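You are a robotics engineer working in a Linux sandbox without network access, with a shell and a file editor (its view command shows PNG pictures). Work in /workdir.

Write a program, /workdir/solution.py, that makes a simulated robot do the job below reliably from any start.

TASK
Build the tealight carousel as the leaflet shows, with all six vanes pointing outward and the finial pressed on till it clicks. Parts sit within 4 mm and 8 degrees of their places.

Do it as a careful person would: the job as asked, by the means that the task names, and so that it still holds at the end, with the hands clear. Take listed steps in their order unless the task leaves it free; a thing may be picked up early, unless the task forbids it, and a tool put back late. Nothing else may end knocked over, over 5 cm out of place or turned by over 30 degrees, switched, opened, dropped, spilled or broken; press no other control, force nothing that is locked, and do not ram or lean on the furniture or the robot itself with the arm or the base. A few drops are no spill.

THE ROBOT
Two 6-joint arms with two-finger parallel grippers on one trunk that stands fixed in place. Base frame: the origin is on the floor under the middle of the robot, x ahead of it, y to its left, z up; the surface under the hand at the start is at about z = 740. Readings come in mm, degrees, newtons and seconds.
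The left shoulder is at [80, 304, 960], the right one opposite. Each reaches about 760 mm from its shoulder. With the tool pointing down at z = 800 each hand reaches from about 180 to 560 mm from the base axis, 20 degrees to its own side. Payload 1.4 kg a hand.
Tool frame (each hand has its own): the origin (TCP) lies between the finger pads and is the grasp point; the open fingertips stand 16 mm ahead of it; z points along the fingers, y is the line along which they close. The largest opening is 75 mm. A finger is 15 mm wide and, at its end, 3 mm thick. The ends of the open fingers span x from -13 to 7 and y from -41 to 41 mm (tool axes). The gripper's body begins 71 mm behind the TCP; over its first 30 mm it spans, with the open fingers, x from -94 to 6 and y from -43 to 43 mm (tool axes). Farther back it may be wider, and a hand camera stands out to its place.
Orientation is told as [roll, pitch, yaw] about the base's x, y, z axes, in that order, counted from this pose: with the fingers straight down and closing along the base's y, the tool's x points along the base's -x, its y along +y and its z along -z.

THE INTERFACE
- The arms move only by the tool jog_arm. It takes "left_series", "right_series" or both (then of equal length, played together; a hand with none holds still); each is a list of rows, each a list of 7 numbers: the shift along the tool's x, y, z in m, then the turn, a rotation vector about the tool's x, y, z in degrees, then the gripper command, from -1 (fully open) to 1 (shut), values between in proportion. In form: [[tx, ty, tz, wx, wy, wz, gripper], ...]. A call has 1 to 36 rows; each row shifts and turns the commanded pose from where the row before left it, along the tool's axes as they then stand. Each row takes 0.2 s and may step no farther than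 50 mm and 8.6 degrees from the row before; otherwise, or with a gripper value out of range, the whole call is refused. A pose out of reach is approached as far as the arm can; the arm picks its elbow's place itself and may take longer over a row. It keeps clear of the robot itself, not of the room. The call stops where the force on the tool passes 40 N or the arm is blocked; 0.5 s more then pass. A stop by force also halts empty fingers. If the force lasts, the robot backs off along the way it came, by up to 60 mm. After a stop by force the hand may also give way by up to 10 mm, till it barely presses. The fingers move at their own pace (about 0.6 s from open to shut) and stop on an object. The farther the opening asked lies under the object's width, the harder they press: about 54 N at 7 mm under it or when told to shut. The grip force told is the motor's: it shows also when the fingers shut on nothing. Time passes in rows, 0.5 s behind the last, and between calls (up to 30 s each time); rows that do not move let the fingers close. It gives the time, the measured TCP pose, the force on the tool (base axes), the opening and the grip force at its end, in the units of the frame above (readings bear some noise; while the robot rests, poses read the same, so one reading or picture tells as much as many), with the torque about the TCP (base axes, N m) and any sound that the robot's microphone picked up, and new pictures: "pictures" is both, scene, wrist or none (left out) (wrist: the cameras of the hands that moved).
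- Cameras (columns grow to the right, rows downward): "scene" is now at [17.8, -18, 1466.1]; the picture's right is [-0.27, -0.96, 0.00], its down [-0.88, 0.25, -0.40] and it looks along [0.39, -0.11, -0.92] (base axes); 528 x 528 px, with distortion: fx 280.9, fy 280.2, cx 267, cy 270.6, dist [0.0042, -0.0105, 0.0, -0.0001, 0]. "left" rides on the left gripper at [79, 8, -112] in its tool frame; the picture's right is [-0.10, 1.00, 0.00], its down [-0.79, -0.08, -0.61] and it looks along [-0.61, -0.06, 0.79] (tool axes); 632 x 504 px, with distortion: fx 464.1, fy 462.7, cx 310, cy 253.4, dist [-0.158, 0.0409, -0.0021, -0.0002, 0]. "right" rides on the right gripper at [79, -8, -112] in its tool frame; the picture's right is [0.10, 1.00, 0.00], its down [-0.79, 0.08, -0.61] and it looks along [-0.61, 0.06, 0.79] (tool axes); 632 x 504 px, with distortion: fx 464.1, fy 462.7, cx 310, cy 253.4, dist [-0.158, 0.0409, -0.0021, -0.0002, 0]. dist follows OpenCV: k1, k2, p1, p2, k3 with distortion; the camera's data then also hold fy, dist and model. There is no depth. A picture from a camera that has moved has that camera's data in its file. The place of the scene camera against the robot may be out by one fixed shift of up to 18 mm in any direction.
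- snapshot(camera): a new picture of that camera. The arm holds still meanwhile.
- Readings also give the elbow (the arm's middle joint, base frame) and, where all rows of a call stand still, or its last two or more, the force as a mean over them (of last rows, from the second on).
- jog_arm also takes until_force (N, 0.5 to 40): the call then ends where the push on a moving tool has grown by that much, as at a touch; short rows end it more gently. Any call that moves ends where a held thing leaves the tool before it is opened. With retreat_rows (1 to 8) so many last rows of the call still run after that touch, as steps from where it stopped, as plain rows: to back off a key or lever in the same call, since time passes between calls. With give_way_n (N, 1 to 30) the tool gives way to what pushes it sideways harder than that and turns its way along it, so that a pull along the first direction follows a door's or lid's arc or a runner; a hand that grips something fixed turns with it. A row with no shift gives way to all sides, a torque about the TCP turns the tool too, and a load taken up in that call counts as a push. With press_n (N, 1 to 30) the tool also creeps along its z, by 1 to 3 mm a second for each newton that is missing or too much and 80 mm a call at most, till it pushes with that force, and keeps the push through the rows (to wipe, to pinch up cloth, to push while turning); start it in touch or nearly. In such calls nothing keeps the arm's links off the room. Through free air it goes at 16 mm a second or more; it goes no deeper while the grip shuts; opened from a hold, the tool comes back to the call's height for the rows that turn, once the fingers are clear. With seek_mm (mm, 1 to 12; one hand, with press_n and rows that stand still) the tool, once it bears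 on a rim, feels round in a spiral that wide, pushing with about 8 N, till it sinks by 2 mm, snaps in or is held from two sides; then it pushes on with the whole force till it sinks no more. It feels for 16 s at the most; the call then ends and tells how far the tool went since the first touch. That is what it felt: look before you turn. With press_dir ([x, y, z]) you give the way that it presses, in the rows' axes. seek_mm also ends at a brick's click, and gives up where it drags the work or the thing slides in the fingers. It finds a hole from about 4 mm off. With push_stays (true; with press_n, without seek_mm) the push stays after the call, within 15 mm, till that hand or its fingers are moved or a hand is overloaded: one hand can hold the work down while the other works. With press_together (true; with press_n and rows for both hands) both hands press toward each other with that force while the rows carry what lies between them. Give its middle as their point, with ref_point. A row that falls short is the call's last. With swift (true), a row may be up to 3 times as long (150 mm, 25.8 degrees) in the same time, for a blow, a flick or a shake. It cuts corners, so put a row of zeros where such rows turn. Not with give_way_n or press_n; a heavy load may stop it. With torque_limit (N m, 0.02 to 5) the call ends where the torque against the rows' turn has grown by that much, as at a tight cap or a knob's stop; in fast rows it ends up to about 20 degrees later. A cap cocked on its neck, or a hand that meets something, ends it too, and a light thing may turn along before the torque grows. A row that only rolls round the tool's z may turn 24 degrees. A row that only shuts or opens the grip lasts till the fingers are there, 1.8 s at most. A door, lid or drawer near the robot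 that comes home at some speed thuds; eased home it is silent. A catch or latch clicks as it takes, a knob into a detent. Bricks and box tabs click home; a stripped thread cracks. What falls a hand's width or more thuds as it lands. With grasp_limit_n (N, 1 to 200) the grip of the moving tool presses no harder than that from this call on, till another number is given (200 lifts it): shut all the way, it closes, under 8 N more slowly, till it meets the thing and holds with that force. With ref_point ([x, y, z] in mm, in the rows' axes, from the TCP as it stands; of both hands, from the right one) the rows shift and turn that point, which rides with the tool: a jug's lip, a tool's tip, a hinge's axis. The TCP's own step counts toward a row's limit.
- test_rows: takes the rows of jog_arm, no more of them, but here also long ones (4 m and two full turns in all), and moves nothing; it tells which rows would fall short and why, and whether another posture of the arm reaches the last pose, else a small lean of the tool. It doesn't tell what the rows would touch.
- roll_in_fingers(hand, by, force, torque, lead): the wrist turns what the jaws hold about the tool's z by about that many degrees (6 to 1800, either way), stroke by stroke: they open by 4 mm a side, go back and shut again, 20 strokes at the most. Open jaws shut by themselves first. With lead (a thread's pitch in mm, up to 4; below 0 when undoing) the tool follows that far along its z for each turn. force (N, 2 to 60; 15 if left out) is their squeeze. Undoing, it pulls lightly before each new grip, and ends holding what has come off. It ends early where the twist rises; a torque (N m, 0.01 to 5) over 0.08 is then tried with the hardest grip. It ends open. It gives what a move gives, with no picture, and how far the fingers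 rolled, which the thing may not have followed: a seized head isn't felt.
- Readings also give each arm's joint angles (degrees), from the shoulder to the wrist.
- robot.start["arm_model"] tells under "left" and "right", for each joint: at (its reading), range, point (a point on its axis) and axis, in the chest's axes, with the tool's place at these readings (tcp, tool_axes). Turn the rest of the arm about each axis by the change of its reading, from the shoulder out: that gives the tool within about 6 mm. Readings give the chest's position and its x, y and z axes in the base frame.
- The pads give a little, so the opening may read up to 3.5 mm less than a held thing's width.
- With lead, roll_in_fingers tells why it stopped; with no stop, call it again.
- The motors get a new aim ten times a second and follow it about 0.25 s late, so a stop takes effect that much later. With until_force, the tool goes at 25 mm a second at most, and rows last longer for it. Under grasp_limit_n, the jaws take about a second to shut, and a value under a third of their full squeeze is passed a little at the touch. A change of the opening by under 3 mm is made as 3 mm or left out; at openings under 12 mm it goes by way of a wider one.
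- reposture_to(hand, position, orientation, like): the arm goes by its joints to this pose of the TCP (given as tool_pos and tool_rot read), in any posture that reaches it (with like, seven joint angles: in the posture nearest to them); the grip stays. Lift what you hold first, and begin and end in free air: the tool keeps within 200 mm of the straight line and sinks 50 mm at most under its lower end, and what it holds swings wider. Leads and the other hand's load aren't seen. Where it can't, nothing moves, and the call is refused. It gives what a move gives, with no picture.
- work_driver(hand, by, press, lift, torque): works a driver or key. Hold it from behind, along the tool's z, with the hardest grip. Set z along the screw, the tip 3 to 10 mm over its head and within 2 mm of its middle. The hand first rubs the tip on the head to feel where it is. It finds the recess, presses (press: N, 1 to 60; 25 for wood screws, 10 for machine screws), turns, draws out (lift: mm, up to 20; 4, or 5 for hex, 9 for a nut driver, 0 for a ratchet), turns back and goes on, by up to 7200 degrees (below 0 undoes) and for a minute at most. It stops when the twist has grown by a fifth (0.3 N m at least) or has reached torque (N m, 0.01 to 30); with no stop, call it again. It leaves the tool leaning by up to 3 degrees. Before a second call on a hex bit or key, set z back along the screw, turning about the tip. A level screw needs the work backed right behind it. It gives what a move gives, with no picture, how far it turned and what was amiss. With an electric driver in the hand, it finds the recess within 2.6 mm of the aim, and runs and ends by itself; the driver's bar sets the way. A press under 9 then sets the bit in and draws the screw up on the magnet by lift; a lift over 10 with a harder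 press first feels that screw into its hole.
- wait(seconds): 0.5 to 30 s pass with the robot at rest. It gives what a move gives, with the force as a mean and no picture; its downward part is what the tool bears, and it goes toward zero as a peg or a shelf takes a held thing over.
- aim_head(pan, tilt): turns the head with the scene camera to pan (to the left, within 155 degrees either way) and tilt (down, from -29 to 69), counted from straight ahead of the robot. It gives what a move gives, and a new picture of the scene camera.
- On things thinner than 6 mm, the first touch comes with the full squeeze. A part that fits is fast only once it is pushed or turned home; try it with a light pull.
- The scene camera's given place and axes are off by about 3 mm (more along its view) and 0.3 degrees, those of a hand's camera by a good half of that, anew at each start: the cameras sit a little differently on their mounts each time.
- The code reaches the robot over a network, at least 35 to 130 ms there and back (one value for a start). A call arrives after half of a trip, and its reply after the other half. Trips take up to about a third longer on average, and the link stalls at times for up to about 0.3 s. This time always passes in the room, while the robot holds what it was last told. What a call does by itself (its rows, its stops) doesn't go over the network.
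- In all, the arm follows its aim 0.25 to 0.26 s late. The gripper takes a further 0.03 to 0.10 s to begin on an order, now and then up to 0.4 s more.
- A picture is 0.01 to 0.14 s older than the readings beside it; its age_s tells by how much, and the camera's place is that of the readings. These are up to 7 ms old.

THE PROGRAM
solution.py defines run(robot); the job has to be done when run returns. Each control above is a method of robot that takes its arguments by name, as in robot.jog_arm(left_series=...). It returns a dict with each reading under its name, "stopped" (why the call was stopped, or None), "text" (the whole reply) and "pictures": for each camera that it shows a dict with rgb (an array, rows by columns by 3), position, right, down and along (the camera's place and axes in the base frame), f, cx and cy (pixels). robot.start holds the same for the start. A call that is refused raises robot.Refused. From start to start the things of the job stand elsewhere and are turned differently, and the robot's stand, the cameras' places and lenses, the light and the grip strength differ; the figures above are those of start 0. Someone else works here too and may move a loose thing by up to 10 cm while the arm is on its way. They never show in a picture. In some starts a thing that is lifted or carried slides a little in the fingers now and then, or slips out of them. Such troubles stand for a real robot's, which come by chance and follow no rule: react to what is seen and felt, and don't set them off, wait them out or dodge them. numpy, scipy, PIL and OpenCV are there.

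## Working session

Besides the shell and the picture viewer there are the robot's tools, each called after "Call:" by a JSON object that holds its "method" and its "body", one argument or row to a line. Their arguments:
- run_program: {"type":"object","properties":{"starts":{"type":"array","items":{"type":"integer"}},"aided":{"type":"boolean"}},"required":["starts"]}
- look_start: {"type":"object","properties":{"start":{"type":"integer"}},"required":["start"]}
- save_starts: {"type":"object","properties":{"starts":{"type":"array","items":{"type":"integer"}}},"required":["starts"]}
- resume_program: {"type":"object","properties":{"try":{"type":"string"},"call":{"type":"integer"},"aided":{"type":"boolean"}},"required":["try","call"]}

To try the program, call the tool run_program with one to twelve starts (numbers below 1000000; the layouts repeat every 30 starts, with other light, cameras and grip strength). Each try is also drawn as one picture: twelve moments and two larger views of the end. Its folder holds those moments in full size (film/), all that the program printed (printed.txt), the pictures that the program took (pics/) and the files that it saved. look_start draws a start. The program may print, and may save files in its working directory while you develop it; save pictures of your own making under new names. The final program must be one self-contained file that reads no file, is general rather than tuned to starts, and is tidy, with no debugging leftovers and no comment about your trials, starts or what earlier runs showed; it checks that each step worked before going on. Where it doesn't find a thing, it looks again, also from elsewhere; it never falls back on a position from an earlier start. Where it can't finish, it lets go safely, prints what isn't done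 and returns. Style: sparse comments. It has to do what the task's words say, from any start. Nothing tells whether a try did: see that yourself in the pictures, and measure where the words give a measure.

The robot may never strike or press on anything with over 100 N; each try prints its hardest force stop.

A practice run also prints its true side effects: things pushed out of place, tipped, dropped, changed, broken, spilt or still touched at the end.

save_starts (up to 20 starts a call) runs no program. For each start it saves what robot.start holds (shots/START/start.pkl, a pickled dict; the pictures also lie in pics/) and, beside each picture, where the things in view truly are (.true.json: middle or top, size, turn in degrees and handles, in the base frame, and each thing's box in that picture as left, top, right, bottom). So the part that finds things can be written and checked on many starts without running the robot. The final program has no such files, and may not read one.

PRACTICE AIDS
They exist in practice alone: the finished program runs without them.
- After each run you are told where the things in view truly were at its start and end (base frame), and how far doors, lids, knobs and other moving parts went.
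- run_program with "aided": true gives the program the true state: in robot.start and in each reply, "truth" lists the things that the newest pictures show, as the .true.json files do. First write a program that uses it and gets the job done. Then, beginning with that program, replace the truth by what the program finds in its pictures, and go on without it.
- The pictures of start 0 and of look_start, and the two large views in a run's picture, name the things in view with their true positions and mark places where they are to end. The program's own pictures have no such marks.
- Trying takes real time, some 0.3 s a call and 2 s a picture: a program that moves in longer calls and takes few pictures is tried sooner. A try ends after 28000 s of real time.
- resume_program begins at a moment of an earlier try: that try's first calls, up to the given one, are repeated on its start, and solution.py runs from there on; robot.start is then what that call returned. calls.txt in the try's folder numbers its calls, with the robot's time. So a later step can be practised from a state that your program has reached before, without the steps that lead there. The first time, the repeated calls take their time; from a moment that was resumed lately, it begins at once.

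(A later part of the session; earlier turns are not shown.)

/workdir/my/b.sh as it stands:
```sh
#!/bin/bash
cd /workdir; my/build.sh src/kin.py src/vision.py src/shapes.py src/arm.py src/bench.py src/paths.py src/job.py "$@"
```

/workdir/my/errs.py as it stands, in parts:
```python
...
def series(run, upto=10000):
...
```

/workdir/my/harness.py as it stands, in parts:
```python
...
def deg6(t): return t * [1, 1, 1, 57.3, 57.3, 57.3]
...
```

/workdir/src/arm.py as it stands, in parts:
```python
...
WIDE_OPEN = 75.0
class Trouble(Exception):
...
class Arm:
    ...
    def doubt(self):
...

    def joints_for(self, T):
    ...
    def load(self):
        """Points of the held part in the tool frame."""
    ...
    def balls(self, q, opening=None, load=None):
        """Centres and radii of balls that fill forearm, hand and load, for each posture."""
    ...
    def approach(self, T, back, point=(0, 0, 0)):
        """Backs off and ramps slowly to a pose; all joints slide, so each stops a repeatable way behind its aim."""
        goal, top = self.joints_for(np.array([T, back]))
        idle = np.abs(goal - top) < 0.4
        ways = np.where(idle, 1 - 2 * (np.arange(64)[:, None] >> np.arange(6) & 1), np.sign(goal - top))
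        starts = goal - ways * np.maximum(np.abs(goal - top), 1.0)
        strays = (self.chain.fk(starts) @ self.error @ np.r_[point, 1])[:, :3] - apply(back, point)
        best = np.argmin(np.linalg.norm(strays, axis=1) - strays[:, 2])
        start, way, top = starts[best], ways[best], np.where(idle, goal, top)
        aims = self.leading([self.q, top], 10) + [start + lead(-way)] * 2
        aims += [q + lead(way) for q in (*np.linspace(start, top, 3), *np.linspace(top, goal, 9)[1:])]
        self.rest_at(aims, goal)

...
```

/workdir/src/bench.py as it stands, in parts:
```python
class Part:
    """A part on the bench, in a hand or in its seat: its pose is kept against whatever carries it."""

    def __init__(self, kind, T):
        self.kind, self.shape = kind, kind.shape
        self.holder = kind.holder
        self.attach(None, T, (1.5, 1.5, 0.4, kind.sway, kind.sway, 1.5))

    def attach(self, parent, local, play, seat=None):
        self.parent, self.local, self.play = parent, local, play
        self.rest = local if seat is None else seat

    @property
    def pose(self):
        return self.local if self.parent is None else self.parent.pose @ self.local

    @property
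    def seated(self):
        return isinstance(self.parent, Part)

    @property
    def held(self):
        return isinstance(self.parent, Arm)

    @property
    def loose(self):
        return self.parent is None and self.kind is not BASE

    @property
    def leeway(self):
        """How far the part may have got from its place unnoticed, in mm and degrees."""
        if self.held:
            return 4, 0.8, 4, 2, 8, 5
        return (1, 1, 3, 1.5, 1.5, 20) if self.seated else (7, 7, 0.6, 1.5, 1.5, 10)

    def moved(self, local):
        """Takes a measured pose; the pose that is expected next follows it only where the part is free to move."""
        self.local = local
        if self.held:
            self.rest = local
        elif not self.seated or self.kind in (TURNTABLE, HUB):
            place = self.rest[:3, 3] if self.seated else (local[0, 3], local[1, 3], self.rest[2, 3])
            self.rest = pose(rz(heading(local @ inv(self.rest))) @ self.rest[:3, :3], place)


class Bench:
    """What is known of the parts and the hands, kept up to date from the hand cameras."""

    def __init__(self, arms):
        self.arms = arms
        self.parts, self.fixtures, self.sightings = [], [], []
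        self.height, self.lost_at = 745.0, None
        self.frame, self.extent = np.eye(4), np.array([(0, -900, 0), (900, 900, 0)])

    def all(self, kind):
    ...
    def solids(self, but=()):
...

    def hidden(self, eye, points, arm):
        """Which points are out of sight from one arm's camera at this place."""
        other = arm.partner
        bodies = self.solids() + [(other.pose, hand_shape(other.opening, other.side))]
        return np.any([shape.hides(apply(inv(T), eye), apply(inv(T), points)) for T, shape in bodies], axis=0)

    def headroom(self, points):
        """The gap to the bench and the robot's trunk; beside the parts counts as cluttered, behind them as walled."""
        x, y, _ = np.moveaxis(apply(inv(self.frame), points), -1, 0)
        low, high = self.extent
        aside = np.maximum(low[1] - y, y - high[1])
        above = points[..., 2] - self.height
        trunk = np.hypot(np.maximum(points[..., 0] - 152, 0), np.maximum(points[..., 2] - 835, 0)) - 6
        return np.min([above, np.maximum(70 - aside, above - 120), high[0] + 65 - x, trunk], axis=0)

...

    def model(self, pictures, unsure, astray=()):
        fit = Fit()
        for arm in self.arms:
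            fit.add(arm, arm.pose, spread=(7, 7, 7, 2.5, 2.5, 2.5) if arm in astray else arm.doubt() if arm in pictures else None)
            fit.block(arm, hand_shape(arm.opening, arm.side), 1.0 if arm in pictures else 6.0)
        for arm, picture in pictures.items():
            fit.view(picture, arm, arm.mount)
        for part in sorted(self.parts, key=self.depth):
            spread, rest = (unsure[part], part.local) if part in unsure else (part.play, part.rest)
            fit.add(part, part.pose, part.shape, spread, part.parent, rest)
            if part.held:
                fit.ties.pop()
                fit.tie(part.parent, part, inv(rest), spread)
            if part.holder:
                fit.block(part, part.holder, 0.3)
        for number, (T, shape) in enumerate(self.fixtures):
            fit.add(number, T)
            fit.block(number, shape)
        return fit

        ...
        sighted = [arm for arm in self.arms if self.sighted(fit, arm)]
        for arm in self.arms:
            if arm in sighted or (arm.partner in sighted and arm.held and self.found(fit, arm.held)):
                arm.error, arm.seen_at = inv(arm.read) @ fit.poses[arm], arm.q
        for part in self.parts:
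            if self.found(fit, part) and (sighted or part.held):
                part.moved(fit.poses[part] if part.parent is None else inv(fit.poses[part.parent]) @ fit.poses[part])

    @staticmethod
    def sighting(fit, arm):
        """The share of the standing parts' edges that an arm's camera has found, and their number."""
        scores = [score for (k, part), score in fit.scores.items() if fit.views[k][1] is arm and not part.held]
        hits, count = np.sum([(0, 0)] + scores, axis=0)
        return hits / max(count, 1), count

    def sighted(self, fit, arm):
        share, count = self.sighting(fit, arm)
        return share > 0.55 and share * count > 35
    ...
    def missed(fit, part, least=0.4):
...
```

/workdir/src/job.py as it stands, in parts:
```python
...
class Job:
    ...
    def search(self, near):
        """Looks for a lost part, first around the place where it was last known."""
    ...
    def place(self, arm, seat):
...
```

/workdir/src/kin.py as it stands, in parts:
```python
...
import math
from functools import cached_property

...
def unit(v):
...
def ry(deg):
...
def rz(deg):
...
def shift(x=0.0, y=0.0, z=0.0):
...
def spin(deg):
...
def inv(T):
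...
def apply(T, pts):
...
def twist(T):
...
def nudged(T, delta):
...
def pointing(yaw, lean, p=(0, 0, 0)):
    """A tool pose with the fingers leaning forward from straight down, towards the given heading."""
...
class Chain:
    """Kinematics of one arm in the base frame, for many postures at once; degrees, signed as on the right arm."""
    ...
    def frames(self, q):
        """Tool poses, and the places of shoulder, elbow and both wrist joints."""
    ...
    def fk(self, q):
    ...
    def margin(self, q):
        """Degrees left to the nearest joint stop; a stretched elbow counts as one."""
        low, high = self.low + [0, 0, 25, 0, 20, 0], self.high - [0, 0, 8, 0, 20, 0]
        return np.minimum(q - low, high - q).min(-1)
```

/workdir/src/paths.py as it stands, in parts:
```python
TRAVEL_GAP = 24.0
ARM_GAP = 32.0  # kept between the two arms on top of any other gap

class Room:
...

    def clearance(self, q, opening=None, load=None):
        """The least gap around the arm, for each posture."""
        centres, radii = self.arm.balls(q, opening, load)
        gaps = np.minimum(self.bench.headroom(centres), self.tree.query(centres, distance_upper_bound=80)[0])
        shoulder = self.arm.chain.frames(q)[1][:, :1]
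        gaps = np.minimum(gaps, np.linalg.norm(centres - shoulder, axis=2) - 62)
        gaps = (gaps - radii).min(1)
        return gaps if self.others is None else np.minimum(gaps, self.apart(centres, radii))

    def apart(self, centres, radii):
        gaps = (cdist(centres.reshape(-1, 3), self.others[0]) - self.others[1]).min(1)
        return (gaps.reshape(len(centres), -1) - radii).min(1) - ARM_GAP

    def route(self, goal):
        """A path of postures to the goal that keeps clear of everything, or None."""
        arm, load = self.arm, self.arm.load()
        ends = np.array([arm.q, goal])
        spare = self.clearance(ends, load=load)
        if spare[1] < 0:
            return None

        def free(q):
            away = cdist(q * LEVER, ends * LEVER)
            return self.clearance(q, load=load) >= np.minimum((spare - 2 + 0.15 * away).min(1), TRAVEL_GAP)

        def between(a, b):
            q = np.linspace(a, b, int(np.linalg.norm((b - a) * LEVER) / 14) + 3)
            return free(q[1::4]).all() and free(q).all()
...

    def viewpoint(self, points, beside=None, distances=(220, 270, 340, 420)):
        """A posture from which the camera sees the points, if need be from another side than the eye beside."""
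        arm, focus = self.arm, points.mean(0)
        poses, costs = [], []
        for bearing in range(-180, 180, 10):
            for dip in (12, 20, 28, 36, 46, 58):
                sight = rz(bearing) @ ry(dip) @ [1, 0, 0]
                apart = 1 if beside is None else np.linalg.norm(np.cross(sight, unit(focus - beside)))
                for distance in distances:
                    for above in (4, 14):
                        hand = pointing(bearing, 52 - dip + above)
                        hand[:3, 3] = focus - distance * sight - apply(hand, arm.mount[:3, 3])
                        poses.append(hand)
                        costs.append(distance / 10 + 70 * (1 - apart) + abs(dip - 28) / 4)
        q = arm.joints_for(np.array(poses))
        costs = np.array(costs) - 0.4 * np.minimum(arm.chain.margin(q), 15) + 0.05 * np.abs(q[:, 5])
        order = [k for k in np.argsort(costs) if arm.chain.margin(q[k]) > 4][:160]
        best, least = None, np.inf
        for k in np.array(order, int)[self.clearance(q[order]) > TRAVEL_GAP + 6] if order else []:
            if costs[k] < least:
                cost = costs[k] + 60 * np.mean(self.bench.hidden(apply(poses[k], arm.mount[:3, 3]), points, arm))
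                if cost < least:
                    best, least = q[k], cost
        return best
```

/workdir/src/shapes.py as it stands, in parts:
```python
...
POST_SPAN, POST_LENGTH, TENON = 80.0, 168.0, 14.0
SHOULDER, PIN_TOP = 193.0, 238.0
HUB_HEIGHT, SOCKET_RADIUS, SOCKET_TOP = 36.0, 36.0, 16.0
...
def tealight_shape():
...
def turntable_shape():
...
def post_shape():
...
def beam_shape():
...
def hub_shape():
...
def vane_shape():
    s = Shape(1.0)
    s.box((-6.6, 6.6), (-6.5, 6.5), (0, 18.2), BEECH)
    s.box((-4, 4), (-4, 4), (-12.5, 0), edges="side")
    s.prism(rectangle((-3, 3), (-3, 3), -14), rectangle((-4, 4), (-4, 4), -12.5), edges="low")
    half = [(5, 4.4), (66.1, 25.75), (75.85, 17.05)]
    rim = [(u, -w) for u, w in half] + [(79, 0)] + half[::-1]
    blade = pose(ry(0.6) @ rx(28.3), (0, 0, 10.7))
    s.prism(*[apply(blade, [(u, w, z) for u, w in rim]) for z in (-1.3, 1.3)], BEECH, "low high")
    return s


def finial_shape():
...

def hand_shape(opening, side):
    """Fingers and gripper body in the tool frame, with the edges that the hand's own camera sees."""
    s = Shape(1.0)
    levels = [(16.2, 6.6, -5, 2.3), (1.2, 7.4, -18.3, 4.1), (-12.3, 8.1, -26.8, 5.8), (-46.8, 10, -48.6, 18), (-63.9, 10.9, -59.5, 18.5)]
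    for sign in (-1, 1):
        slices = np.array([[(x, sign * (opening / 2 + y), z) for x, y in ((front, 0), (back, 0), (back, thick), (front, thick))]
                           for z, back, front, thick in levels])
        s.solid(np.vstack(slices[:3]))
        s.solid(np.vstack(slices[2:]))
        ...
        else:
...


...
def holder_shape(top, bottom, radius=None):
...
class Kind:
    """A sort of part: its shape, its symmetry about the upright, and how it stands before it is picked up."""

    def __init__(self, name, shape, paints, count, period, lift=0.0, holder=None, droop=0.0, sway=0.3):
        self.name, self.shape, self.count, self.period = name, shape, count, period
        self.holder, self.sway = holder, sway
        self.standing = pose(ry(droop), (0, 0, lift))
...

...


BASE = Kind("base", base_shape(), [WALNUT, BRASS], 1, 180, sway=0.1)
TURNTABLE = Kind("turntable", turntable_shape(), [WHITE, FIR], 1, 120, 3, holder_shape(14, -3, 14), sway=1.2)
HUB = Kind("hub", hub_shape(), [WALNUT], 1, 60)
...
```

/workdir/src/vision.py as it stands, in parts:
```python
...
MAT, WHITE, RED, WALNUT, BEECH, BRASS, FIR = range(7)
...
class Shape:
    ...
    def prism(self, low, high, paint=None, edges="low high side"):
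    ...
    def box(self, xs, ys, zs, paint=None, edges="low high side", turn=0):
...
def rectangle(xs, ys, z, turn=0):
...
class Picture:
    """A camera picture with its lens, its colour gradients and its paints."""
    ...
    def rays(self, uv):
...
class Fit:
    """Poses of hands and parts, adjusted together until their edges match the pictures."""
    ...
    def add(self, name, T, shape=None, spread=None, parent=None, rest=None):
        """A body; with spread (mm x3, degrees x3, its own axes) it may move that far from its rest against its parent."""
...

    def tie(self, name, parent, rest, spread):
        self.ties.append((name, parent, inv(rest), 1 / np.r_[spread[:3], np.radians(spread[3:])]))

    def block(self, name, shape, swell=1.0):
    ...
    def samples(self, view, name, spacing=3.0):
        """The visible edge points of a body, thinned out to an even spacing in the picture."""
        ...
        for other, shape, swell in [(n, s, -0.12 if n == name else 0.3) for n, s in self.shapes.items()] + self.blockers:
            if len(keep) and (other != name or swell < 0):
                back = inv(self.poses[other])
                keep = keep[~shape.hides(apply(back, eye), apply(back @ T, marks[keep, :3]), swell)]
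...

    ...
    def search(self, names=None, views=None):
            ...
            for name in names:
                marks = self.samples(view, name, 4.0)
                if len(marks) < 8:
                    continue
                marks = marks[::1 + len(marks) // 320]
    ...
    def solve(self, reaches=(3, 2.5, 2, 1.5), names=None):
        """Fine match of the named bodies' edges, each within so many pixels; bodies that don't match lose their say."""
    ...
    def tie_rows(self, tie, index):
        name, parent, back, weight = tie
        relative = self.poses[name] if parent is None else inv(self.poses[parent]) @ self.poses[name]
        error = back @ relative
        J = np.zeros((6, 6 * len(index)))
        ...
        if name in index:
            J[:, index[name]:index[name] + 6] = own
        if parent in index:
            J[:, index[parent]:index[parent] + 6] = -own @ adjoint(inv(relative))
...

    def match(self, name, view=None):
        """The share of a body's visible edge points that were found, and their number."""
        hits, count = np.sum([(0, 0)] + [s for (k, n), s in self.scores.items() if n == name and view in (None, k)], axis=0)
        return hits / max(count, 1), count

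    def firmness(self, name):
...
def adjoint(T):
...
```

```bash
cd /workdir; cat my/exp13.py; echo; cat runs/025_start50/out.txt | cut -c1-200 | head -50
```

```text
def jac(arm, point=np.zeros(3)):
    q = arm.q; T = arm.chain.fk(q); Ts = arm.chain.fk(q + 0.01 * np.eye(6))
    return np.array([np.r_[(apply(t, point) - apply(T, point)) / 1000, rotvec(t[:3, :3] @ T[:3, :3].T)] for t in Ts]).T / math.radians(0.01)
def tau(arm):
    return np.degrees(-jac(arm).T @ np.r_[arm.force, arm.reply['right_ft_torque']] / STIFFNESS)
def run(robot):
    job = at_look(robot, '018_start50', 545); b = job.bench; arm = job.arms[1]; R = job.robot
    arm.line(shift(z=40) @ arm.pose)
    for j in (1, 3, 0):
        q0 = arm.q.copy(); base = arm.aim.copy(); e = np.eye(6)[j]; log('joint', j)
        for offs in list(np.arange(0, 2.01, 0.125)):
            arm.send([base + e * offs * (LEAD_UP + LEAD_DOWN) / 2] * 4)
            jr = np.array(arm.reply['right_joint angles'])[[0, 1, 3, 4, 5, 6]]
            log(f'{offs:5.2f}', 'dq', arm.q - q0, 'ahead', (arm.aim - arm.q)[j].round(2), 'tau', tau(arm), jr[j])

joint 1
 0.00 dq [ 0.    0.01 -0.03  0.02  0.    0.  ] ahead 0.37 tau [ 0.11  0.13  0.04 -0.23 -0.26  0.08] 11.9
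 0.12 dq [ 0.    0.01 -0.03  0.02  0.    0.  ] ahead 0.54 tau [-0.18 -0.19 -0.32 -1.46  0.66 -0.29] 11.9
 0.25 dq [-0.04  0.01 -0.02  0.01 -0.02 -0.03] ahead 0.7 tau [-0.3  -0.44 -0.87 -4.59  0.87 -0.22] 12.0
 0.38 dq [ 0.04  0.04 -0.04 -0.    0.02  0.04] ahead 0.85 tau [ 0.04 -0.29 -0.7  -3.96 -0.3  -0.22] 12.0
 0.50 dq [ 0.06  0.04 -0.05 -0.    0.03  0.05] ahead 1.02 tau [-0.08 -0.25 -0.69 -4.26 -0.03  0.15] 12.0
 0.62 dq [ 0.01  0.14 -0.06  0.02  0.02  0.  ] ahead 1.09 tau [-0.11 -0.6  -1.41 -8.1  -0.19 -0.13] 12.1
 0.75 dq [ 0.04  0.15 -0.07  0.01  0.03  0.03] ahead 1.26 tau [-0.28 -0.3  -0.91 -5.72  0.58  0.05] 12.1
 0.88 dq [ 0.06  0.17 -0.1   0.02  0.04  0.04] ahead 1.4 tau [-0.18 -0.08 -0.67 -5.07  0.49 -0.16] 12.1
 1.00 dq [ 0.03  1.02 -0.46  0.03  0.03  0.08] ahead 0.73 tau [ 0.02 -0.61 -1.31 -7.25 -0.43 -0.04] 13.0
 1.12 dq [-0.    1.04 -0.48  0.04  0.02  0.05] ahead 0.88 tau [-0.12 -0.17 -0.74 -5.05  0.07 -0.26] 13.0
 1.25 dq [-0.05  1.05 -0.52  0.08 -0.    0.  ] ahead 1.04 tau [-0.11  0.16 -0.05 -1.34  0.57 -0.22] 13.0
 1.38 dq [ 0.01  1.03 -0.42 -0.01  0.03  0.06] ahead 1.23 tau [-0.01 -0.24 -0.87 -5.68 -0.21  0.01] 13.0
 1.50 dq [-0.04  1.05 -0.4  -0.04  0.    0.01] ahead 1.39 tau [ 0.02 -0.16 -0.69 -4.93 -0.17 -0.07] 13.0
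 1.62 dq [ 0.02  1.14 -0.51  0.07  0.04  0.06] ahead 1.47 tau [-0.12  0.29 -0.14 -2.89  0.45 -0.45] 13.0
 1.75 dq [ 0.    1.44 -0.41 -0.02 -0.03  0.03] ahead 1.34 tau [-0.05  0.14 -0.31 -3.35  0.13 -0.18] 13.4
 1.88 dq [ 0.02  1.44 -0.38 -0.05 -0.02  0.04] ahead 1.51 tau [-0.03  0.17 -0.32 -3.52  0.1  -0.21] 13.4
 2.00 dq [-0.    1.6  -0.38 -0.01 -0.01  0.01] ahead 1.53 tau [ 0.03  0.16 -0.16 -2.36 -0.07  0.02] 13.5
joint 3
 0.00 dq [ 0.   -0.01  0.03 -0.02  0.    0.  ] ahead 0.04 tau [-0.13  0.21 -0.11 -2.17  0.39 -0.38] 64.7
 0.12 dq [ 0.02 -0.02  0.05 -0.03  0.01  0.02] ahead 0.16 tau [ 0.08  0.15  0.01 -0.75 -0.27  0.13] 64.7
 0.25 dq [ 0.01  0.52 -0.04  0.02 -0.03 -0.02] ahead 0.21 tau [-0.25 -0.14 -0.62 -4.24  0.64 -0.19] 64.7
 0.38 dq [-0.01  0.52 -0.03  0.03 -0.04 -0.04] ahead 0.33 tau [ 0.1  -0.31 -0.78 -4.54 -0.52  0.04] 64.7
 0.50 dq [-0.06  0.51 -0.02  0.01 -0.02  0.  ] ahead 0.45 tau [-0.03 -0.13 -0.26 -1.26 -0.05 -0.08] 64.7
 0.62 dq [-0.01  0.52 -0.03  0.03 -0.04 -0.04] ahead 0.55 tau [ 0.08 -0.13 -0.06  0.3  -0.47  0.18] 64.7
 0.75 dq [-0.04  0.49  0.01  0.01 -0.01  0.02] ahead 0.68 tau [ 0.26  0.1   0.36  2.57 -0.94  0.26] 64.8
 0.88 dq [ 0.05  0.49  0.01  0.5   0.05 -0.01] ahead 0.3 tau [-0.29  0.02 -0.41 -3.25  1.04 -0.33] 65.2
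 1.00 dq [0.11 0.46 0.06 0.48 0.07 0.04] ahead 0.44 tau [-0.31  0.12 -0.04 -0.98  1.08 -0.19] 65.2
 1.12 dq [ 0.06  0.47  0.04  0.49  0.05 -0.01] ahead 0.54 tau [ 0.12 -0.09 -0.34 -2.07 -0.37 -0.11] 65.2
 1.25 dq [ 0.06  0.47  0.07  0.47  0.05 -0.01] ahead 0.67 tau [ 0.09  0.09 -0.02 -0.33 -0.28  0.2 ] 65.2
 1.38 dq [ 0.06  0.46  0.1   0.44  0.05 -0.01] ahead 0.81 tau [-0.22  0.07 -0.08 -0.83  0.81 -0.13] 65.2
 1.50 dq [-0.    0.47  0.09  0.75  0.    0.01] ahead 0.62 tau [-0.13  0.03 -0.42 -3.37  0.29 -0.03] 65.5
 1.62 dq [ 0.06  0.49  0.05  0.78 -0.01 -0.03] ahead 0.69 tau [ 0.02  0.31  0.15 -0.42 -0.22 -0.  ] 65.5
 1.75 dq [ 0.07  0.56 -0.05  0.9   0.   -0.02] ahead 0.69 tau [-0.15  0.05 -0.04 -0.36  0.47 -0.13] 65.5
 1.88 dq [0.22 0.46 0.16 1.28 0.13 0.09] ahead 0.42 tau [-0.09 -0.4  -0.85 -4.6  -0.2   0.07] 66.1
 2.00 dq [0.15 0.46 0.15 1.29 0.1  0.03] ahead 0.52 tau [ 0.03  0.   -0.38 -2.93 -0.09  0.1 ] 66.1
joint 0
 0.00 dq [0. 0. 0. 0. 0. 0.] ahead -0.1 tau [-0.15 -0.26 -0.39 -1.47  0.36  0.05] 12.8
 0.12 dq [ 0.05 -0.01  0.01 -0.01  0.02  0.05] ahead -0.1 tau [-0.26  0.03 -0.33 -2.63  0.74 -0.13] 12.8
 0.25 dq [ 0.07  0.09 -0.11  0.11  0.04  0.06] ahead -0.06 tau [ 0.17 -0.18 -0.65 -4.08 -0.85  0.26] 12.8
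 0.38 dq [ 0.09  0.1  -0.15  0.13  0.05  0.08] ahead -0.03 tau [-0.1  -0.13 -0.38 -2.15  0.24 -0.07] 12.9
 0.50 dq [ 0.14  0.09 -0.11  0.1   0.07  0.12] ahead -0.03 tau [-0.24 -0.4  -0.62 -2.72  0.56 -0.01] 12.9
 0.62 dq [ 0.12  0.08 -0.1   0.1   0.06  0.11] ahead 0.04 tau [-0.07  0.19  0.07 -0.45  0.41  0.1 ] 12.9
 0.75 dq [ 0.12  0.08 -0.07  0.07  0.06  0.11] ahead 0.09 tau [ 0.17  0.21  0.19  0.54 -0.34  0.35] 12.9
 0.88 dq [ 0.12  0.09 -0.09  0.1   0.02  0.01] ahead 0.15 tau [ 0.02  0.3   0.16 -0.21  0.14  0.1 ] 12.9
 1.00 dq [ 0.12  0.06 -0.03  0.07  0.02  0.01] ahead 0.2 tau [ 0.12  0.25  0.18  0.07 -0.26  0.07] 12.9
 1.12 dq [ 0.13  0.06 -0.01  0.04  0.03  0.03] ahead 0.24 tau [ 0.31  0.02 -0.04 -0.35 -1.17  0.58] 12.9
 1.25 dq [0.13 0.06 0.02 0.01 0.03 0.03] ahead 0.29 tau [ 0.21  0.1  -0.02 -0.66 -0.72  0.37] 13.0
 1.38 dq [ 0.12  0.06  0.02  0.02 -0.08  0.01] ahead 0.36 tau [ 0.07 -0.27 -0.53 -2.61 -0.38  0.15] 13.0
 1.50 dq [ 0.14  0.06  0.02  0.02 -0.07  0.03] ahead 0.39 tau [ 0.22 -0.18 -0.53 -3.19 -0.99  0.18] 13.0
```

```bash
cd /workdir; cat > my/gp.py <<'E'
exec(open('/workdir/my/errs.py').read().split("if __name__")[0])
if not os.path.exists('/tmp/ser.pkl'):
    D={}
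    for run,upto in (('018_start13',520),('018_start39',279),('018_start4',290),('018_start49',419),('018_start50',600),('018_start7',400),('017_start0',400),('017_start20',400),('017_start9',400),('017_start19',400)):
        try:
            for side,rows in series(run,upto).items(): D[run,side]=[(n,q,e,dq,h,vars(c)) for n,q,e,dq,h,c in rows]
        except Exception as ex: print(run,ex)
    pickle.dump(D,open('/tmp/ser.pkl','wb'))
D=pickle.load(open('/tmp/ser.pkl','rb'))
def chain(v):
    c=Chain.__new__(Chain); vars(c).update(v); return c
def feats(q):
    q=np.atleast_2d(q); return np.c_[q[:,0],q[:,1],q[:,1]+q[:,2],q[:,1:4].sum(1),q[:,4],q[:,5]]
def evaluate(pred,name):
    out=[]
    for key,rows in D.items():
        if len(rows)<5: continue
        c=chain(rows[0][5]); Q=np.array([r[1] for r in rows]); E=np.array([r[3] for r in rows])
        for i in range(1,len(rows)):
            mv=np.abs(Q[i]-Q[i-1]).max()
            true=c.fk(Q[i])@rows[i][2]; T=pred(c,Q[:i],E[:i],rows[i-1][2],Q[i]); d=deg6(twist(inv(T)@true))
            out.append((mv,np.linalg.norm(d[:3]),np.linalg.norm(d[3:])))
    out=np.array(out); s=name.ljust(28)
    for lo,hi in ((0,3),(3,15),(15,999)):
        o=out[(out[:,0]>=lo)&(out[:,0]<hi)]; s+=f' | n={len(o)} mm {np.percentile(o[:,1],[50,90,99]).round(1)} deg {np.percentile(o[:,2],[50,90,99]).round(1)}'
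    print(s)
evaluate(lambda c,Q,E,e,q:c.fk(q)@e,'tool')
evaluate(lambda c,Q,E,e,q:c.fk(q+E[-1]),'joint')
def gp(l1,l2,s1,s2,s3,tau=30,noise=0.003):
    def k(A,B,ta,tb):
        d=cdist(feats(A),feats(B)); dt=np.abs(ta[:,None]-tb)
        return 4+s1*np.exp(-0.5*(d/l1)**2)+s2*np.exp(-d/l2)+s3*np.exp(-dt/tau)
    def pred(c,Q,E,e,q):
        t=np.arange(len(Q)); K=k(Q,Q,t,t)+noise*np.eye(len(Q))
        return c.fk(q+(k(q,Q,np.array([len(Q)]),t)@np.linalg.solve(K,E))[0])
    return pred
for p in ((100,30,2,0.3,0.1),(100,30,2,0.3,0.5),(60,30,2,0.3,0.3,10),(100,60,2,1,0.3,10),(100,60,0,1,0.1,10),(100,200,0,4,0.1,10),(100,200,0,4,0.3,10)):
    evaluate(gp(*p),str(p))
E
python3 my/gp.py
```

```text
tool                         | n=737 mm [0.2 0.6 2.7] deg [0.1 0.2 0.9] | n=562 mm [0.8 1.8 3.7] deg [0.2 0.4 1.2] | n=296 mm [ 4.9  9.6 12.7] deg [0.9 2.9 4.9]
joint                        | n=737 mm [0.2 0.6 2.7] deg [0.1 0.2 0.9] | n=562 mm [1.  1.9 3.5] deg [0.2 0.4 1.3] | n=296 mm [ 4.9 10.1 15.2] deg [0.6 1.4 3.1]
(100, 30, 2, 0.3, 0.1)       | n=737 mm [0.2 0.6 3. ] deg [0.1 0.2 1.1] | n=562 mm [0.9 1.8 4.8] deg [0.2 0.4 1.9] | n=296 mm [ 2.2  6.2 13.7] deg [0.4 1.1 2.4]
(100, 30, 2, 0.3, 0.5)       | n=737 mm [0.2 0.6 2.8] deg [0.1 0.2 1. ] | n=562 mm [0.9 1.8 3.5] deg [0.2 0.4 1.5] | n=296 mm [ 2.4  6.8 13.8] deg [0.4 1.1 3.2]
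(60, 30, 2, 0.3, 0.3, 10)    | n=737 mm [0.2 0.6 3. ] deg [0.1 0.2 1. ] | n=562 mm [0.9 1.8 3.6] deg [0.2 0.4 1.6] | n=296 mm [ 2.3  7.  13. ] deg [0.4 1.1 3.2]
(100, 60, 2, 1, 0.3, 10)     | n=737 mm [0.2 0.6 3. ] deg [0.1 0.2 1. ] | n=562 mm [0.9 1.8 3.6] deg [0.2 0.4 1.6] | n=296 mm [ 2.4  6.5 13.1] deg [0.4 1.1 2.9]
(100, 60, 0, 1, 0.1, 10)     | n=737 mm [0.2 0.6 3.1] deg [0.1 0.2 1.1] | n=562 mm [0.9 1.9 4.6] deg [0.2 0.4 1.9] | n=296 mm [ 2.4  6.4 13.5] deg [0.4 1.1 2.2]
(100, 200, 0, 4, 0.1, 10)    | n=737 mm [0.2 0.6 3.2] deg [0.1 0.2 1.1] | n=562 mm [0.9 1.8 4.7] deg [0.2 0.4 1.9] | n=296 mm [ 2.3  6.2 13.3] deg [0.4 1.1 2.2]
(100, 200, 0, 4, 0.3, 10)    | n=737 mm [0.2 0.6 3. ] deg [0.1 0.2 1. ] | n=562 mm [0.9 1.8 3.7] deg [0.2 0.4 1.6] | n=296 mm [ 2.4  6.6 13.3] deg [0.4 1.1 2.7]
```

```bash
cd /workdir; mkdir -p old/src018; cp src/*.py old/src018/; python3 - <<'E'
import re
def sub(path, a, b, n=1):
    s=open(path).read(); assert s.count(a)>=1, (path,a); open(path,'w').write(s.replace(a,b) if n==0 else s.replace(a,b,n))
V='src/vision.py'
sub(V,'''    def tie(self, name, parent, rest, spread):
        self.ties.append((name, parent, inv(rest), 1 / np.r_[spread[:3], np.radians(spread[3:])]))
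''','''    def tie(self, name, parent, rest, spread, point=(0, 0, 0)):
        self.ties.append((name, parent, inv(rest), 1 / np.r_[spread[:3], np.radians(spread[3:])], shift(*point)))
''')
sub(V,'''        name, parent, back, weight = tie
        relative = self.poses[name] if parent is None else inv(self.poses[parent]) @ self.poses[name]
''','''        name, parent, back, weight, point = tie
        relative = (self.poses[name] if parent is None else inv(self.poses[parent]) @ self.poses[name]) @ point
''')
sub(V,'''index[name] + 6] = own
        if parent''','''index[name] + 6] = own @ adjoint(inv(point))
        if parent''')
sub(V,'''            if len(keep) and (other != name or swell < 0):
''','''            if len(keep):
''')
sub(V,'''                marks = self.samples(view, name, 4.0)
                if len(marks) < 8:
''','''                marks = self.samples(view, name, 4.0)
                if len(marks) < 8 or (view, name) in self.muted:
''')
sub(V,'''    def match(self, name, view=None):
        """The share of a body's visible edge points that were found, and their number."""
        hits, count = np.sum([(0, 0)] + [s for (k, n), s in self.scores.items() if n == name and view in (None, k)], axis=0)
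        return hits / max(count, 1), count
''','''    def match(self, name):
        """The share of a body's visible edge points that were found, and their number."""
        hits, count = np.sum([(0, 0)] + [s for (k, n), s in self.scores.items() if n == name], axis=0)
        return hits / max(count, 1), count

    def merit(self):
        return sum(hits - 0.3 * count for hits, count in self.scores.values())
''')
S='src/shapes.py'
sub(S,'SHOULDER, PIN_TOP = 193.0, 238.0','HOLE_FLOOR, SHOULDER, PIN_TOP = 8.0, 192.5, 238.0')
sub(S,'''    s.box((-4, 4), (-4, 4), (-12.5, 0), edges="side")
    s.prism(rectangle((-3, 3), (-3, 3), -14), rectangle((-4, 4), (-4, 4), -12.5), edges="low")
''','''    s.box((-4, 4), (-4, 4), (-14, 0), edges="side")
    s.prism(rectangle((-3, 3), (-3, 3), -15.6), rectangle((-4, 4), (-4, 4), -14), edges="low")
''')
sub(S,'''    """A sort of part: its shape, its symmetry about the upright, and how it stands before it is picked up."""

    def __init__(self, name, shape, paints, count, period, lift=0.0, holder=None, droop=0.0, sway=0.3):
        self.name, self.shape, self.count, self.period = name, shape, count, period
''','''    """A sort of part: its shape, its symmetry about the upright, its slack in its seat, and how it stands at first."""

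    def __init__(self, name, shape, paints, count, period, slack=None, lift=0.0, holder=None, droop=0.0, sway=0.3):
        self.name, self.shape, self.count, self.period, self.slack = name, shape, count, period, slack
''')
s=open(S).read(); s=s[:s.index('TURNTABLE = Kind')]+'''TURNTABLE = Kind("turntable", turntable_shape(), [WHITE, FIR], 1, 120, (0.3, 0.3, 0.3, 2.2, 2.2, 15), 3, holder_shape(14, -3, 14), sway=1.2)
HUB = Kind("hub", hub_shape(), [WALNUT], 1, 60, (0.3, 0.3, 1, 0.8, 0.8, 12))
BEAM = Kind("beam", beam_shape(), [WALNUT], 1, 180, (6, 6, 1, 0.6, 2, 3), 10)
POST = Kind("post", post_shape(), [RED], 2, 0, (0.5, 0.5, 1, 2.2, 2.2, 1), 3, holder_shape(14, -3, 14), sway=1.0)
TEALIGHT = Kind("tealight", tealight_shape(), [WHITE], 4, 0, (1, 1, 1.8, 1.8, 1.8, 1))
VANE = Kind("vane", vane_shape(), [BEECH], 6, 360, (0.5, 0.5, 1.8, 2, 4, 3), 18, holder_shape(0, -18), droop=2.6, sway=0.8)
FINIAL = Kind("finial", finial_shape(), [RED], 1, 0, (0.4, 0.4, 1.8, 1.5, 1.5, 1))
KINDS = [BASE, TURNTABLE, HUB, BEAM, POST, TEALIGHT, VANE, FINIAL]
FRAME = (TURNTABLE, POST, BEAM, HUB)
MISTAKEN_FOR = {FINIAL: POST}
'''
open(S,'w').write(s)
E
cat my/taps.py | head -30; python3 my/taps.py 018 2>&1 | grep -i -E "fini|hub" | head -40 | cut -c1-170; python3 - <<'E'
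exec(open('/workdir/my/dev.py').read())
st=pickle.load(open(W+'shots/0/start.pkl','rb')); c=Chain(st,'right'); print(c.low,c.high,c.links, st['arm_model']['right']['range'])
E
```

```text
import sys,re,glob
for f in sorted(sum([glob.glob(f'/workdir/runs/{a}*/out.txt') for a in sys.argv[1:]],[])):
    row=[];n=r=0
    for l in open(f):
        w=l.split()
        if not w: continue
        if w[0]=='GRASP': name=f'{w[1][:3]}{w[2][0]}{float(w[3]):.0f}'; n=r=0
        if w[0]=='tap': n+=1
        if w[0]=='END': row.append(f'{name}:{n}')
        if w[0]=='TROUBLE': row.append('!')
    print(f.split('/')[-2],' '.join(row))
018_start13 tear20:2 tear15:7 tear10:3 tear10:1 turr50:1 posr20:1 posr30:6 bear25:2 hubr30:1 ! vanr30:4 ! vanr30:1 ! ! vanr30:3 vanr35:1 ! ! ! ! ! !
018_start49 tear25:1 teal25:1 teal15:1 teal10:1 turl30:1 posl35:1 posl15:1 bear18:2 ! hubl40:2 ! ! vanr35:4 ! ! ! ! ! !
018_start50 ! tear10:1 ! ! tear10:1 tear10:1 tear10:2 turr40:1 posr15:2 posr25:1 bear15:1 hubr30:1 vanr15:1 vanr15:1 vanr15:2 vanr20:1 vanr20:7 ! ! ! vanr20:2 ! ! ! ! ! !
018_start7 tear10:3 ! tear10:1 tear10:1 tear10:1 turr40:1 posr15:1 posr25:1 bear15:1 hubr30:2 ! vanr20:2 ! ! ! ! ! !
[-100.  -88.    2.  -88.    2. -118.] [100. 118. 175.  88. 178. 118.] [ 19.96 +40.9j    0.01+263.98j -60.01+244.96j  -0.04 +73.96j] [[-148.0, 173.0], [-88.0, 118.0], [0.0, 0.0], [2.0, 175.0], [-88.0, 88.0], [2.0, 178.0], [-118.0, 118.0]]
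```

```bash
cd /workdir; python3 - <<'E'
def sub(path, a, b, n=1):
    s=open(path).read(); assert s.count(a)>=1, (path,a); open(path,'w').write(s.replace(a,b) if n==0 else s.replace(a,b,n))
B='src/bench.py'
s=open(B).read()
s='''class Part:
    """A part on the bench, in a hand or in its seat: its pose is kept against whatever carries it."""

    def __init__(self, kind, T):
        self.kind, self.shape, self.holder = kind, kind.shape, kind.holder
        self.attach(None, T)

    def attach(self, parent, local, seat=None):
        self.parent, self.seat = parent, seat
        self.local = self.rest = local

    @property
    def pose(self):
        return self.local if self.parent is None else self.parent.pose @ self.local

    @property
    def seated(self):
        return isinstance(self.parent, Part)

    @property
    def held(self):
        return isinstance(self.parent, Arm)

    @property
    def loose(self):
        return self.parent is None and self.kind is not BASE

    @property
    def depth(self):
        return 1 + self.parent.depth if self.seated else 0

    @property
    def wobbly(self):
        """Whether the part stands in the frame, which leans as a whole at the least touch."""
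        return self.seated and self.kind is not TEALIGHT

    @property
    def leeway(self):
        """How far the part may have got from its place once it was touched, in mm and degrees."""
        if self.held:
            return 3, 0.6, 3, 1.8, 6, 3.5
        return self.kind.slack if self.seated else (7, 7, 0.6, 1.5, 1.5, 10)

    @property
    def play(self):
        """How far it may be from its place otherwise."""
        if self.held:
            return 0.5, 0.15, 0.5, 0.3, 0.7, 0.4
        if self.seated:
            return np.maximum(0.2 * np.array(self.kind.slack), 0.25)
        return 1.5, 1.5, 0.4, self.kind.sway, self.kind.sway, 1.5

    def guesses(self):
        """Other poses, against its carrier, that the part may have taken."""
        if self.held:
            return [pose(ry(angle)) @ self.local for angle in (-24, -12, 12, 24)]
        if self.seated and self.kind in (TURNTABLE, HUB):
            return [self.local @ spin(angle) for angle in range(20, 360 if self.kind is HUB else 120, 20)]
        return [self.local @ shift(z=height) for height in (5, 10)] if self.seated else []

    def moved(self, local):
        """Takes a measured pose; the pose that is expected next follows it only where the part is free to move."""
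        free = self.held | (np.array(self.leeway) >= 2)
        self.local, self.rest = local, nudged(self.rest, free * twist(inv(self.rest) @ local))


'''+s[s.index('class Bench:'):]
a=s.index('    def model(self'); b=s.index('    @staticmethod\n    def sighting')
s=s[:a]+'''    def model(self, pictures, spreads, astray=()):
        fit = Fit()
        for arm in self.arms:
            fit.add(arm, arm.pose, spread=(7, 7, 7, 2.5, 2.5, 2.5) if arm in astray else arm.doubt() if arm in pictures else None)
            fit.block(arm, hand_shape(arm.opening, arm.side), 1.0 if arm in pictures else 6.0)
        for arm, picture in pictures.items():
            fit.view(picture, arm, arm.mount)
        for part in sorted(self.parts, key=lambda part: part.depth):
            spread = spreads.get(part, part.play)
            fit.add(part, part.pose, part.shape, spread, part.parent, part.rest)
            if part.held:
                fit.ties.pop()
                fit.tie(part.parent, part, inv(part.rest), spread)
            if part.holder:
                fit.block(part, part.holder, -0.1)
        for beam in (part for part in self.all(BEAM) if part.seated):
            for rod in (part for part in self.all(POST) + self.all(TURNTABLE) if part.seated):
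                height = (beam.seat.local - rod.seat.local)[2, 3]
                hole = np.round(apply(inv(beam.pose) @ rod.pose, (0, 0, height)) / POST_SPAN) * POST_SPAN
                fit.tie(rod, beam, pose((inv(beam.pose) @ rod.pose)[:3, :3], hole), (0.5, 0.5, 1, 90, 90, 90), (0, 0, height))
        for number, (T, shape) in enumerate(self.fixtures):
            fit.add(number, T)
            fit.block(number, shape)
        return fit

    def look(self, arms, unsure=(), focus=(), pictures=None):
        """Locates hands and parts in fresh pictures; the unsure parts may have moved, those in focus must be found."""
        pictures = pictures or {arm: arm.picture() for arm in arms}
        wanted = [part for part in self.parts if part.held or part in focus or part in unsure]
        fits = [self.locate(pictures, unsure)]
        amiss = [part for part in wanted if self.missed(fits[0], part, 0.72)]
        astray = [arm for arm in pictures if self.sighting(fits[0], arm)[0] < 0.65 and self.sighting(fits[0], arm)[1] > 30]
        if amiss or astray:
            unsure = [*unsure, *amiss, *(part for part in self.parts if part.wobbly and part.kind in FRAME)]
            fits.append(self.locate(pictures, unsure, astray))
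            if len(pictures) > 1:
                fits.append(self.locate(pictures, unsure, astray, late=[arm for arm in pictures if arm.held]))
        merits = [fit.merit() for fit in fits]
        merits[0] += 5 + 0.02 * abs(merits[0])
        fit = self.absorb(fits[np.argmax(merits)])
        for part in sorted(wanted, key=lambda part: -part.depth):
            if self.missed(fit, part, 0.6):
                fit = self.guess(fit, pictures, part)
        return fit

    def guess(self, fit, pictures, part):
        """Tries other poses for a part that a fit has missed, and returns the best fit."""
        best, bar = part.local, fit.merit() + 8
        for local in part.guesses():
            self.repose(part, local)
            other = self.locate(pictures, [part])
            if other.merit() > bar:
                fit, best, bar = other, local, other.merit()
        self.repose(part, best)
        return self.absorb(fit)

    def repose(self, part, local):
        """Changes a part's pose; only the hub takes its riders along."""
        change = inv(part.local) @ local
        part.local, part.rest = local, part.rest @ change
        for rider in self.parts:
            if rider.parent is part and part.kind is TURNTABLE:
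                rider.local, rider.rest = inv(change) @ rider.local, inv(change) @ rider.rest

    def locate(self, pictures, unsure, astray=(), late=()):
        """Fits the hands to the steady parts, then the other parts; the late hands are placed by their load first."""
        fit = self.model(pictures, {part: part.leeway for part in unsure}, astray)
        shaken = any(part.wobbly and part.kind in FRAME for part in unsure)
        groups = [[part for part in self.parts if part.wobbly]] if shaken else []
        groups += [[part] for part in self.parts if part.held or (part in unsure and not (part.wobbly and part.kind in FRAME))]
        standing = [part for part in self.parts if not part.held]
        known = [part for part in standing if not any(part in group for group in groups)]
        fit.muted = [(view, part) for view in fit.views if view[1] in late for part in standing]
        for view in fit.views:
            if view[1].doubt()[3] > 0.25 or view[1] in astray:
                fit.search(known, [view])
        for group in groups:
            fit.solve((3, 2.5), known).search(group)
            known = known + group
        if fit.muted:
            fit.solve()
            fit.muted = []
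            fit.search(standing, [view for view in fit.views if view[1] in late])
        return fit.solve()

    def absorb(self, fit):
        sighted = [arm for arm in self.arms if self.sighted(fit, arm)]
        for arm in self.arms:
            if arm in sighted or (arm.partner in sighted and arm.held and self.found(fit, arm.held)):
                arm.error, arm.seen_at = inv(arm.read) @ fit.poses[arm], arm.q
        found = [part for part in self.parts if self.found(fit, part) and (sighted or part.held)]
        for part in self.parts:
            if part in found or (part.wobbly and part.kind in FRAME and any(other.wobbly for other in found)):
                part.moved(fit.poses[part] if part.parent is None else inv(fit.poses[part.parent]) @ fit.poses[part])
        return fit

'''+s[b:]
open(B,'w').write(s)
sub(B,'- 835, 0)) - 6','- 835, 0)) - 22')
sub(B,'''    def hidden(self, eye, points, arm):
        """Which points are out of sight from one arm's camera at this place."""
        other = arm.partner
        bodies = self.solids() + [(other.pose, hand_shape(other.opening, other.side))]
''','''    def hidden(self, arm, hand, points):
        """Which points are out of sight from one arm's camera with the hand at this pose."""
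        other, eye = arm.partner, apply(hand, arm.mount[:3, 3])
        bodies = self.solids() + [(hand, hand_shape(WIDE_OPEN, arm.side)), (other.pose, hand_shape(other.opening, other.side))]
''')
sub('src/kin.py','self.low + [0, 0, 25, 0, 20, 0]','self.low + [0, 0, 34, 0, 20, 0]')
sub('src/kin.py','from functools import cached_property','from functools import cached_property, lru_cache')
sub('src/shapes.py','def hand_shape(opening, side):','@lru_cache(8)\ndef hand_shape(opening, side):')
E
grep -n "hand_shape" src/*.py
```

```text
src/arm.py:43:        fit.add("hand", np.eye(4), hand_shape(self.opening, self.side))
src/bench.py:95:        bodies = self.solids() + [(hand, hand_shape(WIDE_OPEN, arm.side)), (other.pose, hand_shape(other.opening, other.side))]
src/bench.py:132:            fit.block(arm, hand_shape(arm.opening, arm.side), 1.0 if arm in pictures else 6.0)
src/bench.py:270:        bodies = [(other.pose, hand_shape(other.opening, other.side)) for other in self.arms] + self.fixtures
src/shapes.py:94:def hand_shape(opening, side):
```

```bash
cd /workdir; python3 - <<'E'
def sub(path, a, b, n=1):
    s=open(path).read(); assert s.count(a)>=1, (path,a); open(path,'w').write(s.replace(a,b) if n==0 else s.replace(a,b,n))
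sub('src/kin.py','from functools import cached_property, lru_cache','from functools import cached_property')
sub('src/shapes.py','@lru_cache(8)\n','')
B='src/bench.py'
sub(B,'''            return [self.local @ spin(angle) for angle in range(20, 360 if self.kind is HUB else 120, 20)]
''','''            return [self.local @ spin(way * angle) for angle in range(20, 181 if self.kind is HUB else 61, 20) for way in (1, -1)]
''')
sub(B,'for angle in (-24, -12, 12, 24)]','for angle in (-12, 12, -24, 24)]')
sub(B,'''        best, bar = part.local, fit.merit() + 8
''','''        best = part.local
''')
sub(B,'''            if other.merit() > bar:
                fit, best, bar = other, local, other.merit()
''','''            if other.merit() > fit.merit() + 8:
                fit, best = other, local
''')
P='src/paths.py'
s=open(P).read()
s=s.replace('TRAVEL_GAP = 24.0\nARM_GAP = 32.0','TRAVEL_GAP = 30.0\nARM_GAP = 28.0')
a=s.index('    def clearance'); b=s.index('    def apart')
s=s[:a]+'''    def gaps(self, q, opening=None, load=None):
        """For each posture, the least gaps to the parts, to the room and to the other arm."""
        centres, radii = self.arm.balls(q, opening, load)
        shoulder = self.arm.chain.frames(q)[1][:, :1]
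        parts = self.tree.query(centres, distance_upper_bound=85)[0]
        room = np.minimum(self.bench.headroom(centres), np.linalg.norm(centres - shoulder, axis=2) - 62)
        other = np.full(len(centres), np.inf) if self.others is None else self.apart(centres, radii)
        return np.c_[(parts - radii).min(1), (room - radii).min(1), other]

    def clearance(self, q, opening=None, load=None):
        return self.gaps(q, opening, load).min(1)

'''+s[b:]
s=s.replace('''        spare = self.clearance(ends, load=load)
        if spare[1] < 0:
''','''        spare = self.gaps(ends, load=load)
        if spare[1].min() < 0:
''').replace('''            return self.clearance(q, load=load) >= np.minimum((spare - 2 + 0.15 * away).min(1), TRAVEL_GAP)
''','''            needed = (spare - 2 + away[..., None] * [0.22, 0.1, 0.1]).min(1)
            return (self.gaps(q, load=load) >= np.minimum(needed, [TRAVEL_GAP, 18, 20])).all(1)
''')
a=s.index('    def viewpoint')
s=s[:a]+'''    def viewpoint(self, points, beside=None, distances=(220, 270, 340, 420)):
        """A posture from which the camera sees the points and the base, if need be from another side than the eye beside."""
        arm, focus = self.arm, points.mean(0)
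        poses, costs = [], []
        for bearing, dip in itertools.product(range(-180, 180, 10), (12, 20, 28, 36, 46, 58)):
            sight = rz(bearing) @ ry(dip) @ [1, 0, 0]
            apart = 1 if beside is None else np.linalg.norm(np.cross(sight, unit(focus - beside)))
            for distance, above in itertools.product(distances, (-5, 4, 14)):
                hand = pointing(bearing, 52 - dip + above)
                hand[:3, 3] = focus - distance * sight - apply(hand, arm.mount[:3, 3])
                poses.append(hand)
                costs.append(distance / 10 + 70 * (1 - apart) + abs(dip - 28) / 4)
        poses = np.array(poses)
        q, cameras = arm.joints_for(poses), poses @ arm.mount
        costs = np.array(costs) - 0.4 * np.minimum(arm.chain.margin(q), 15) + 0.05 * np.abs(q[:, 5])
        for wanted, weight in [(points, 80)] + [(apply(base.pose, base.kind.sparse[::20]), 20) for base in self.bench.all(BASE)]:
            x, y, z = np.moveaxis((wanted - cameras[:, None, :3, 3]) @ cameras[:, :3, :3], -1, 0)
            costs += weight * np.mean((np.abs(x) > 0.66 * z) | (np.abs(y + 0.1 * z) > 0.44 * z), axis=1)
        order = [k for k in np.argsort(costs) if arm.chain.margin(q[k]) > 4][:240]
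        best, least = None, np.inf
        for k in np.array(order, int)[self.clearance(q[order], WIDE_OPEN) > TRAVEL_GAP] if order else []:
            if costs[k] < least:
                cost = costs[k] + 60 * np.mean(self.bench.hidden(arm, poses[k], points))
                if cost < least:
                    best, least = q[k], cost
        return best
'''
open(P,'w').write(s)
A='src/arm.py'
sub(A,'''        idle = np.abs(goal - top) < 0.4
''','''        if self.chain.margin(goal) < -2:
            raise Trouble(f"the {self.side} arm can't reach so far")
        idle = np.abs(goal - top) < 0.4
''')
E
python3 - <<'E'
exec(open('/workdir/my/dev.py').read())
st=pickle.load(open(W+'shots/0/start.pkl','rb')); p=Picture(st['pictures']['right'])
print(p.rays([[3,250],[628,250],[310,3],[310,418]]))
E
```

```text
[[-0.71 -0.01  1.  ]
 [ 0.74 -0.01  1.  ]
 [ 0.   -0.57  1.  ]
 [ 0.    0.36  1.  ]]
```

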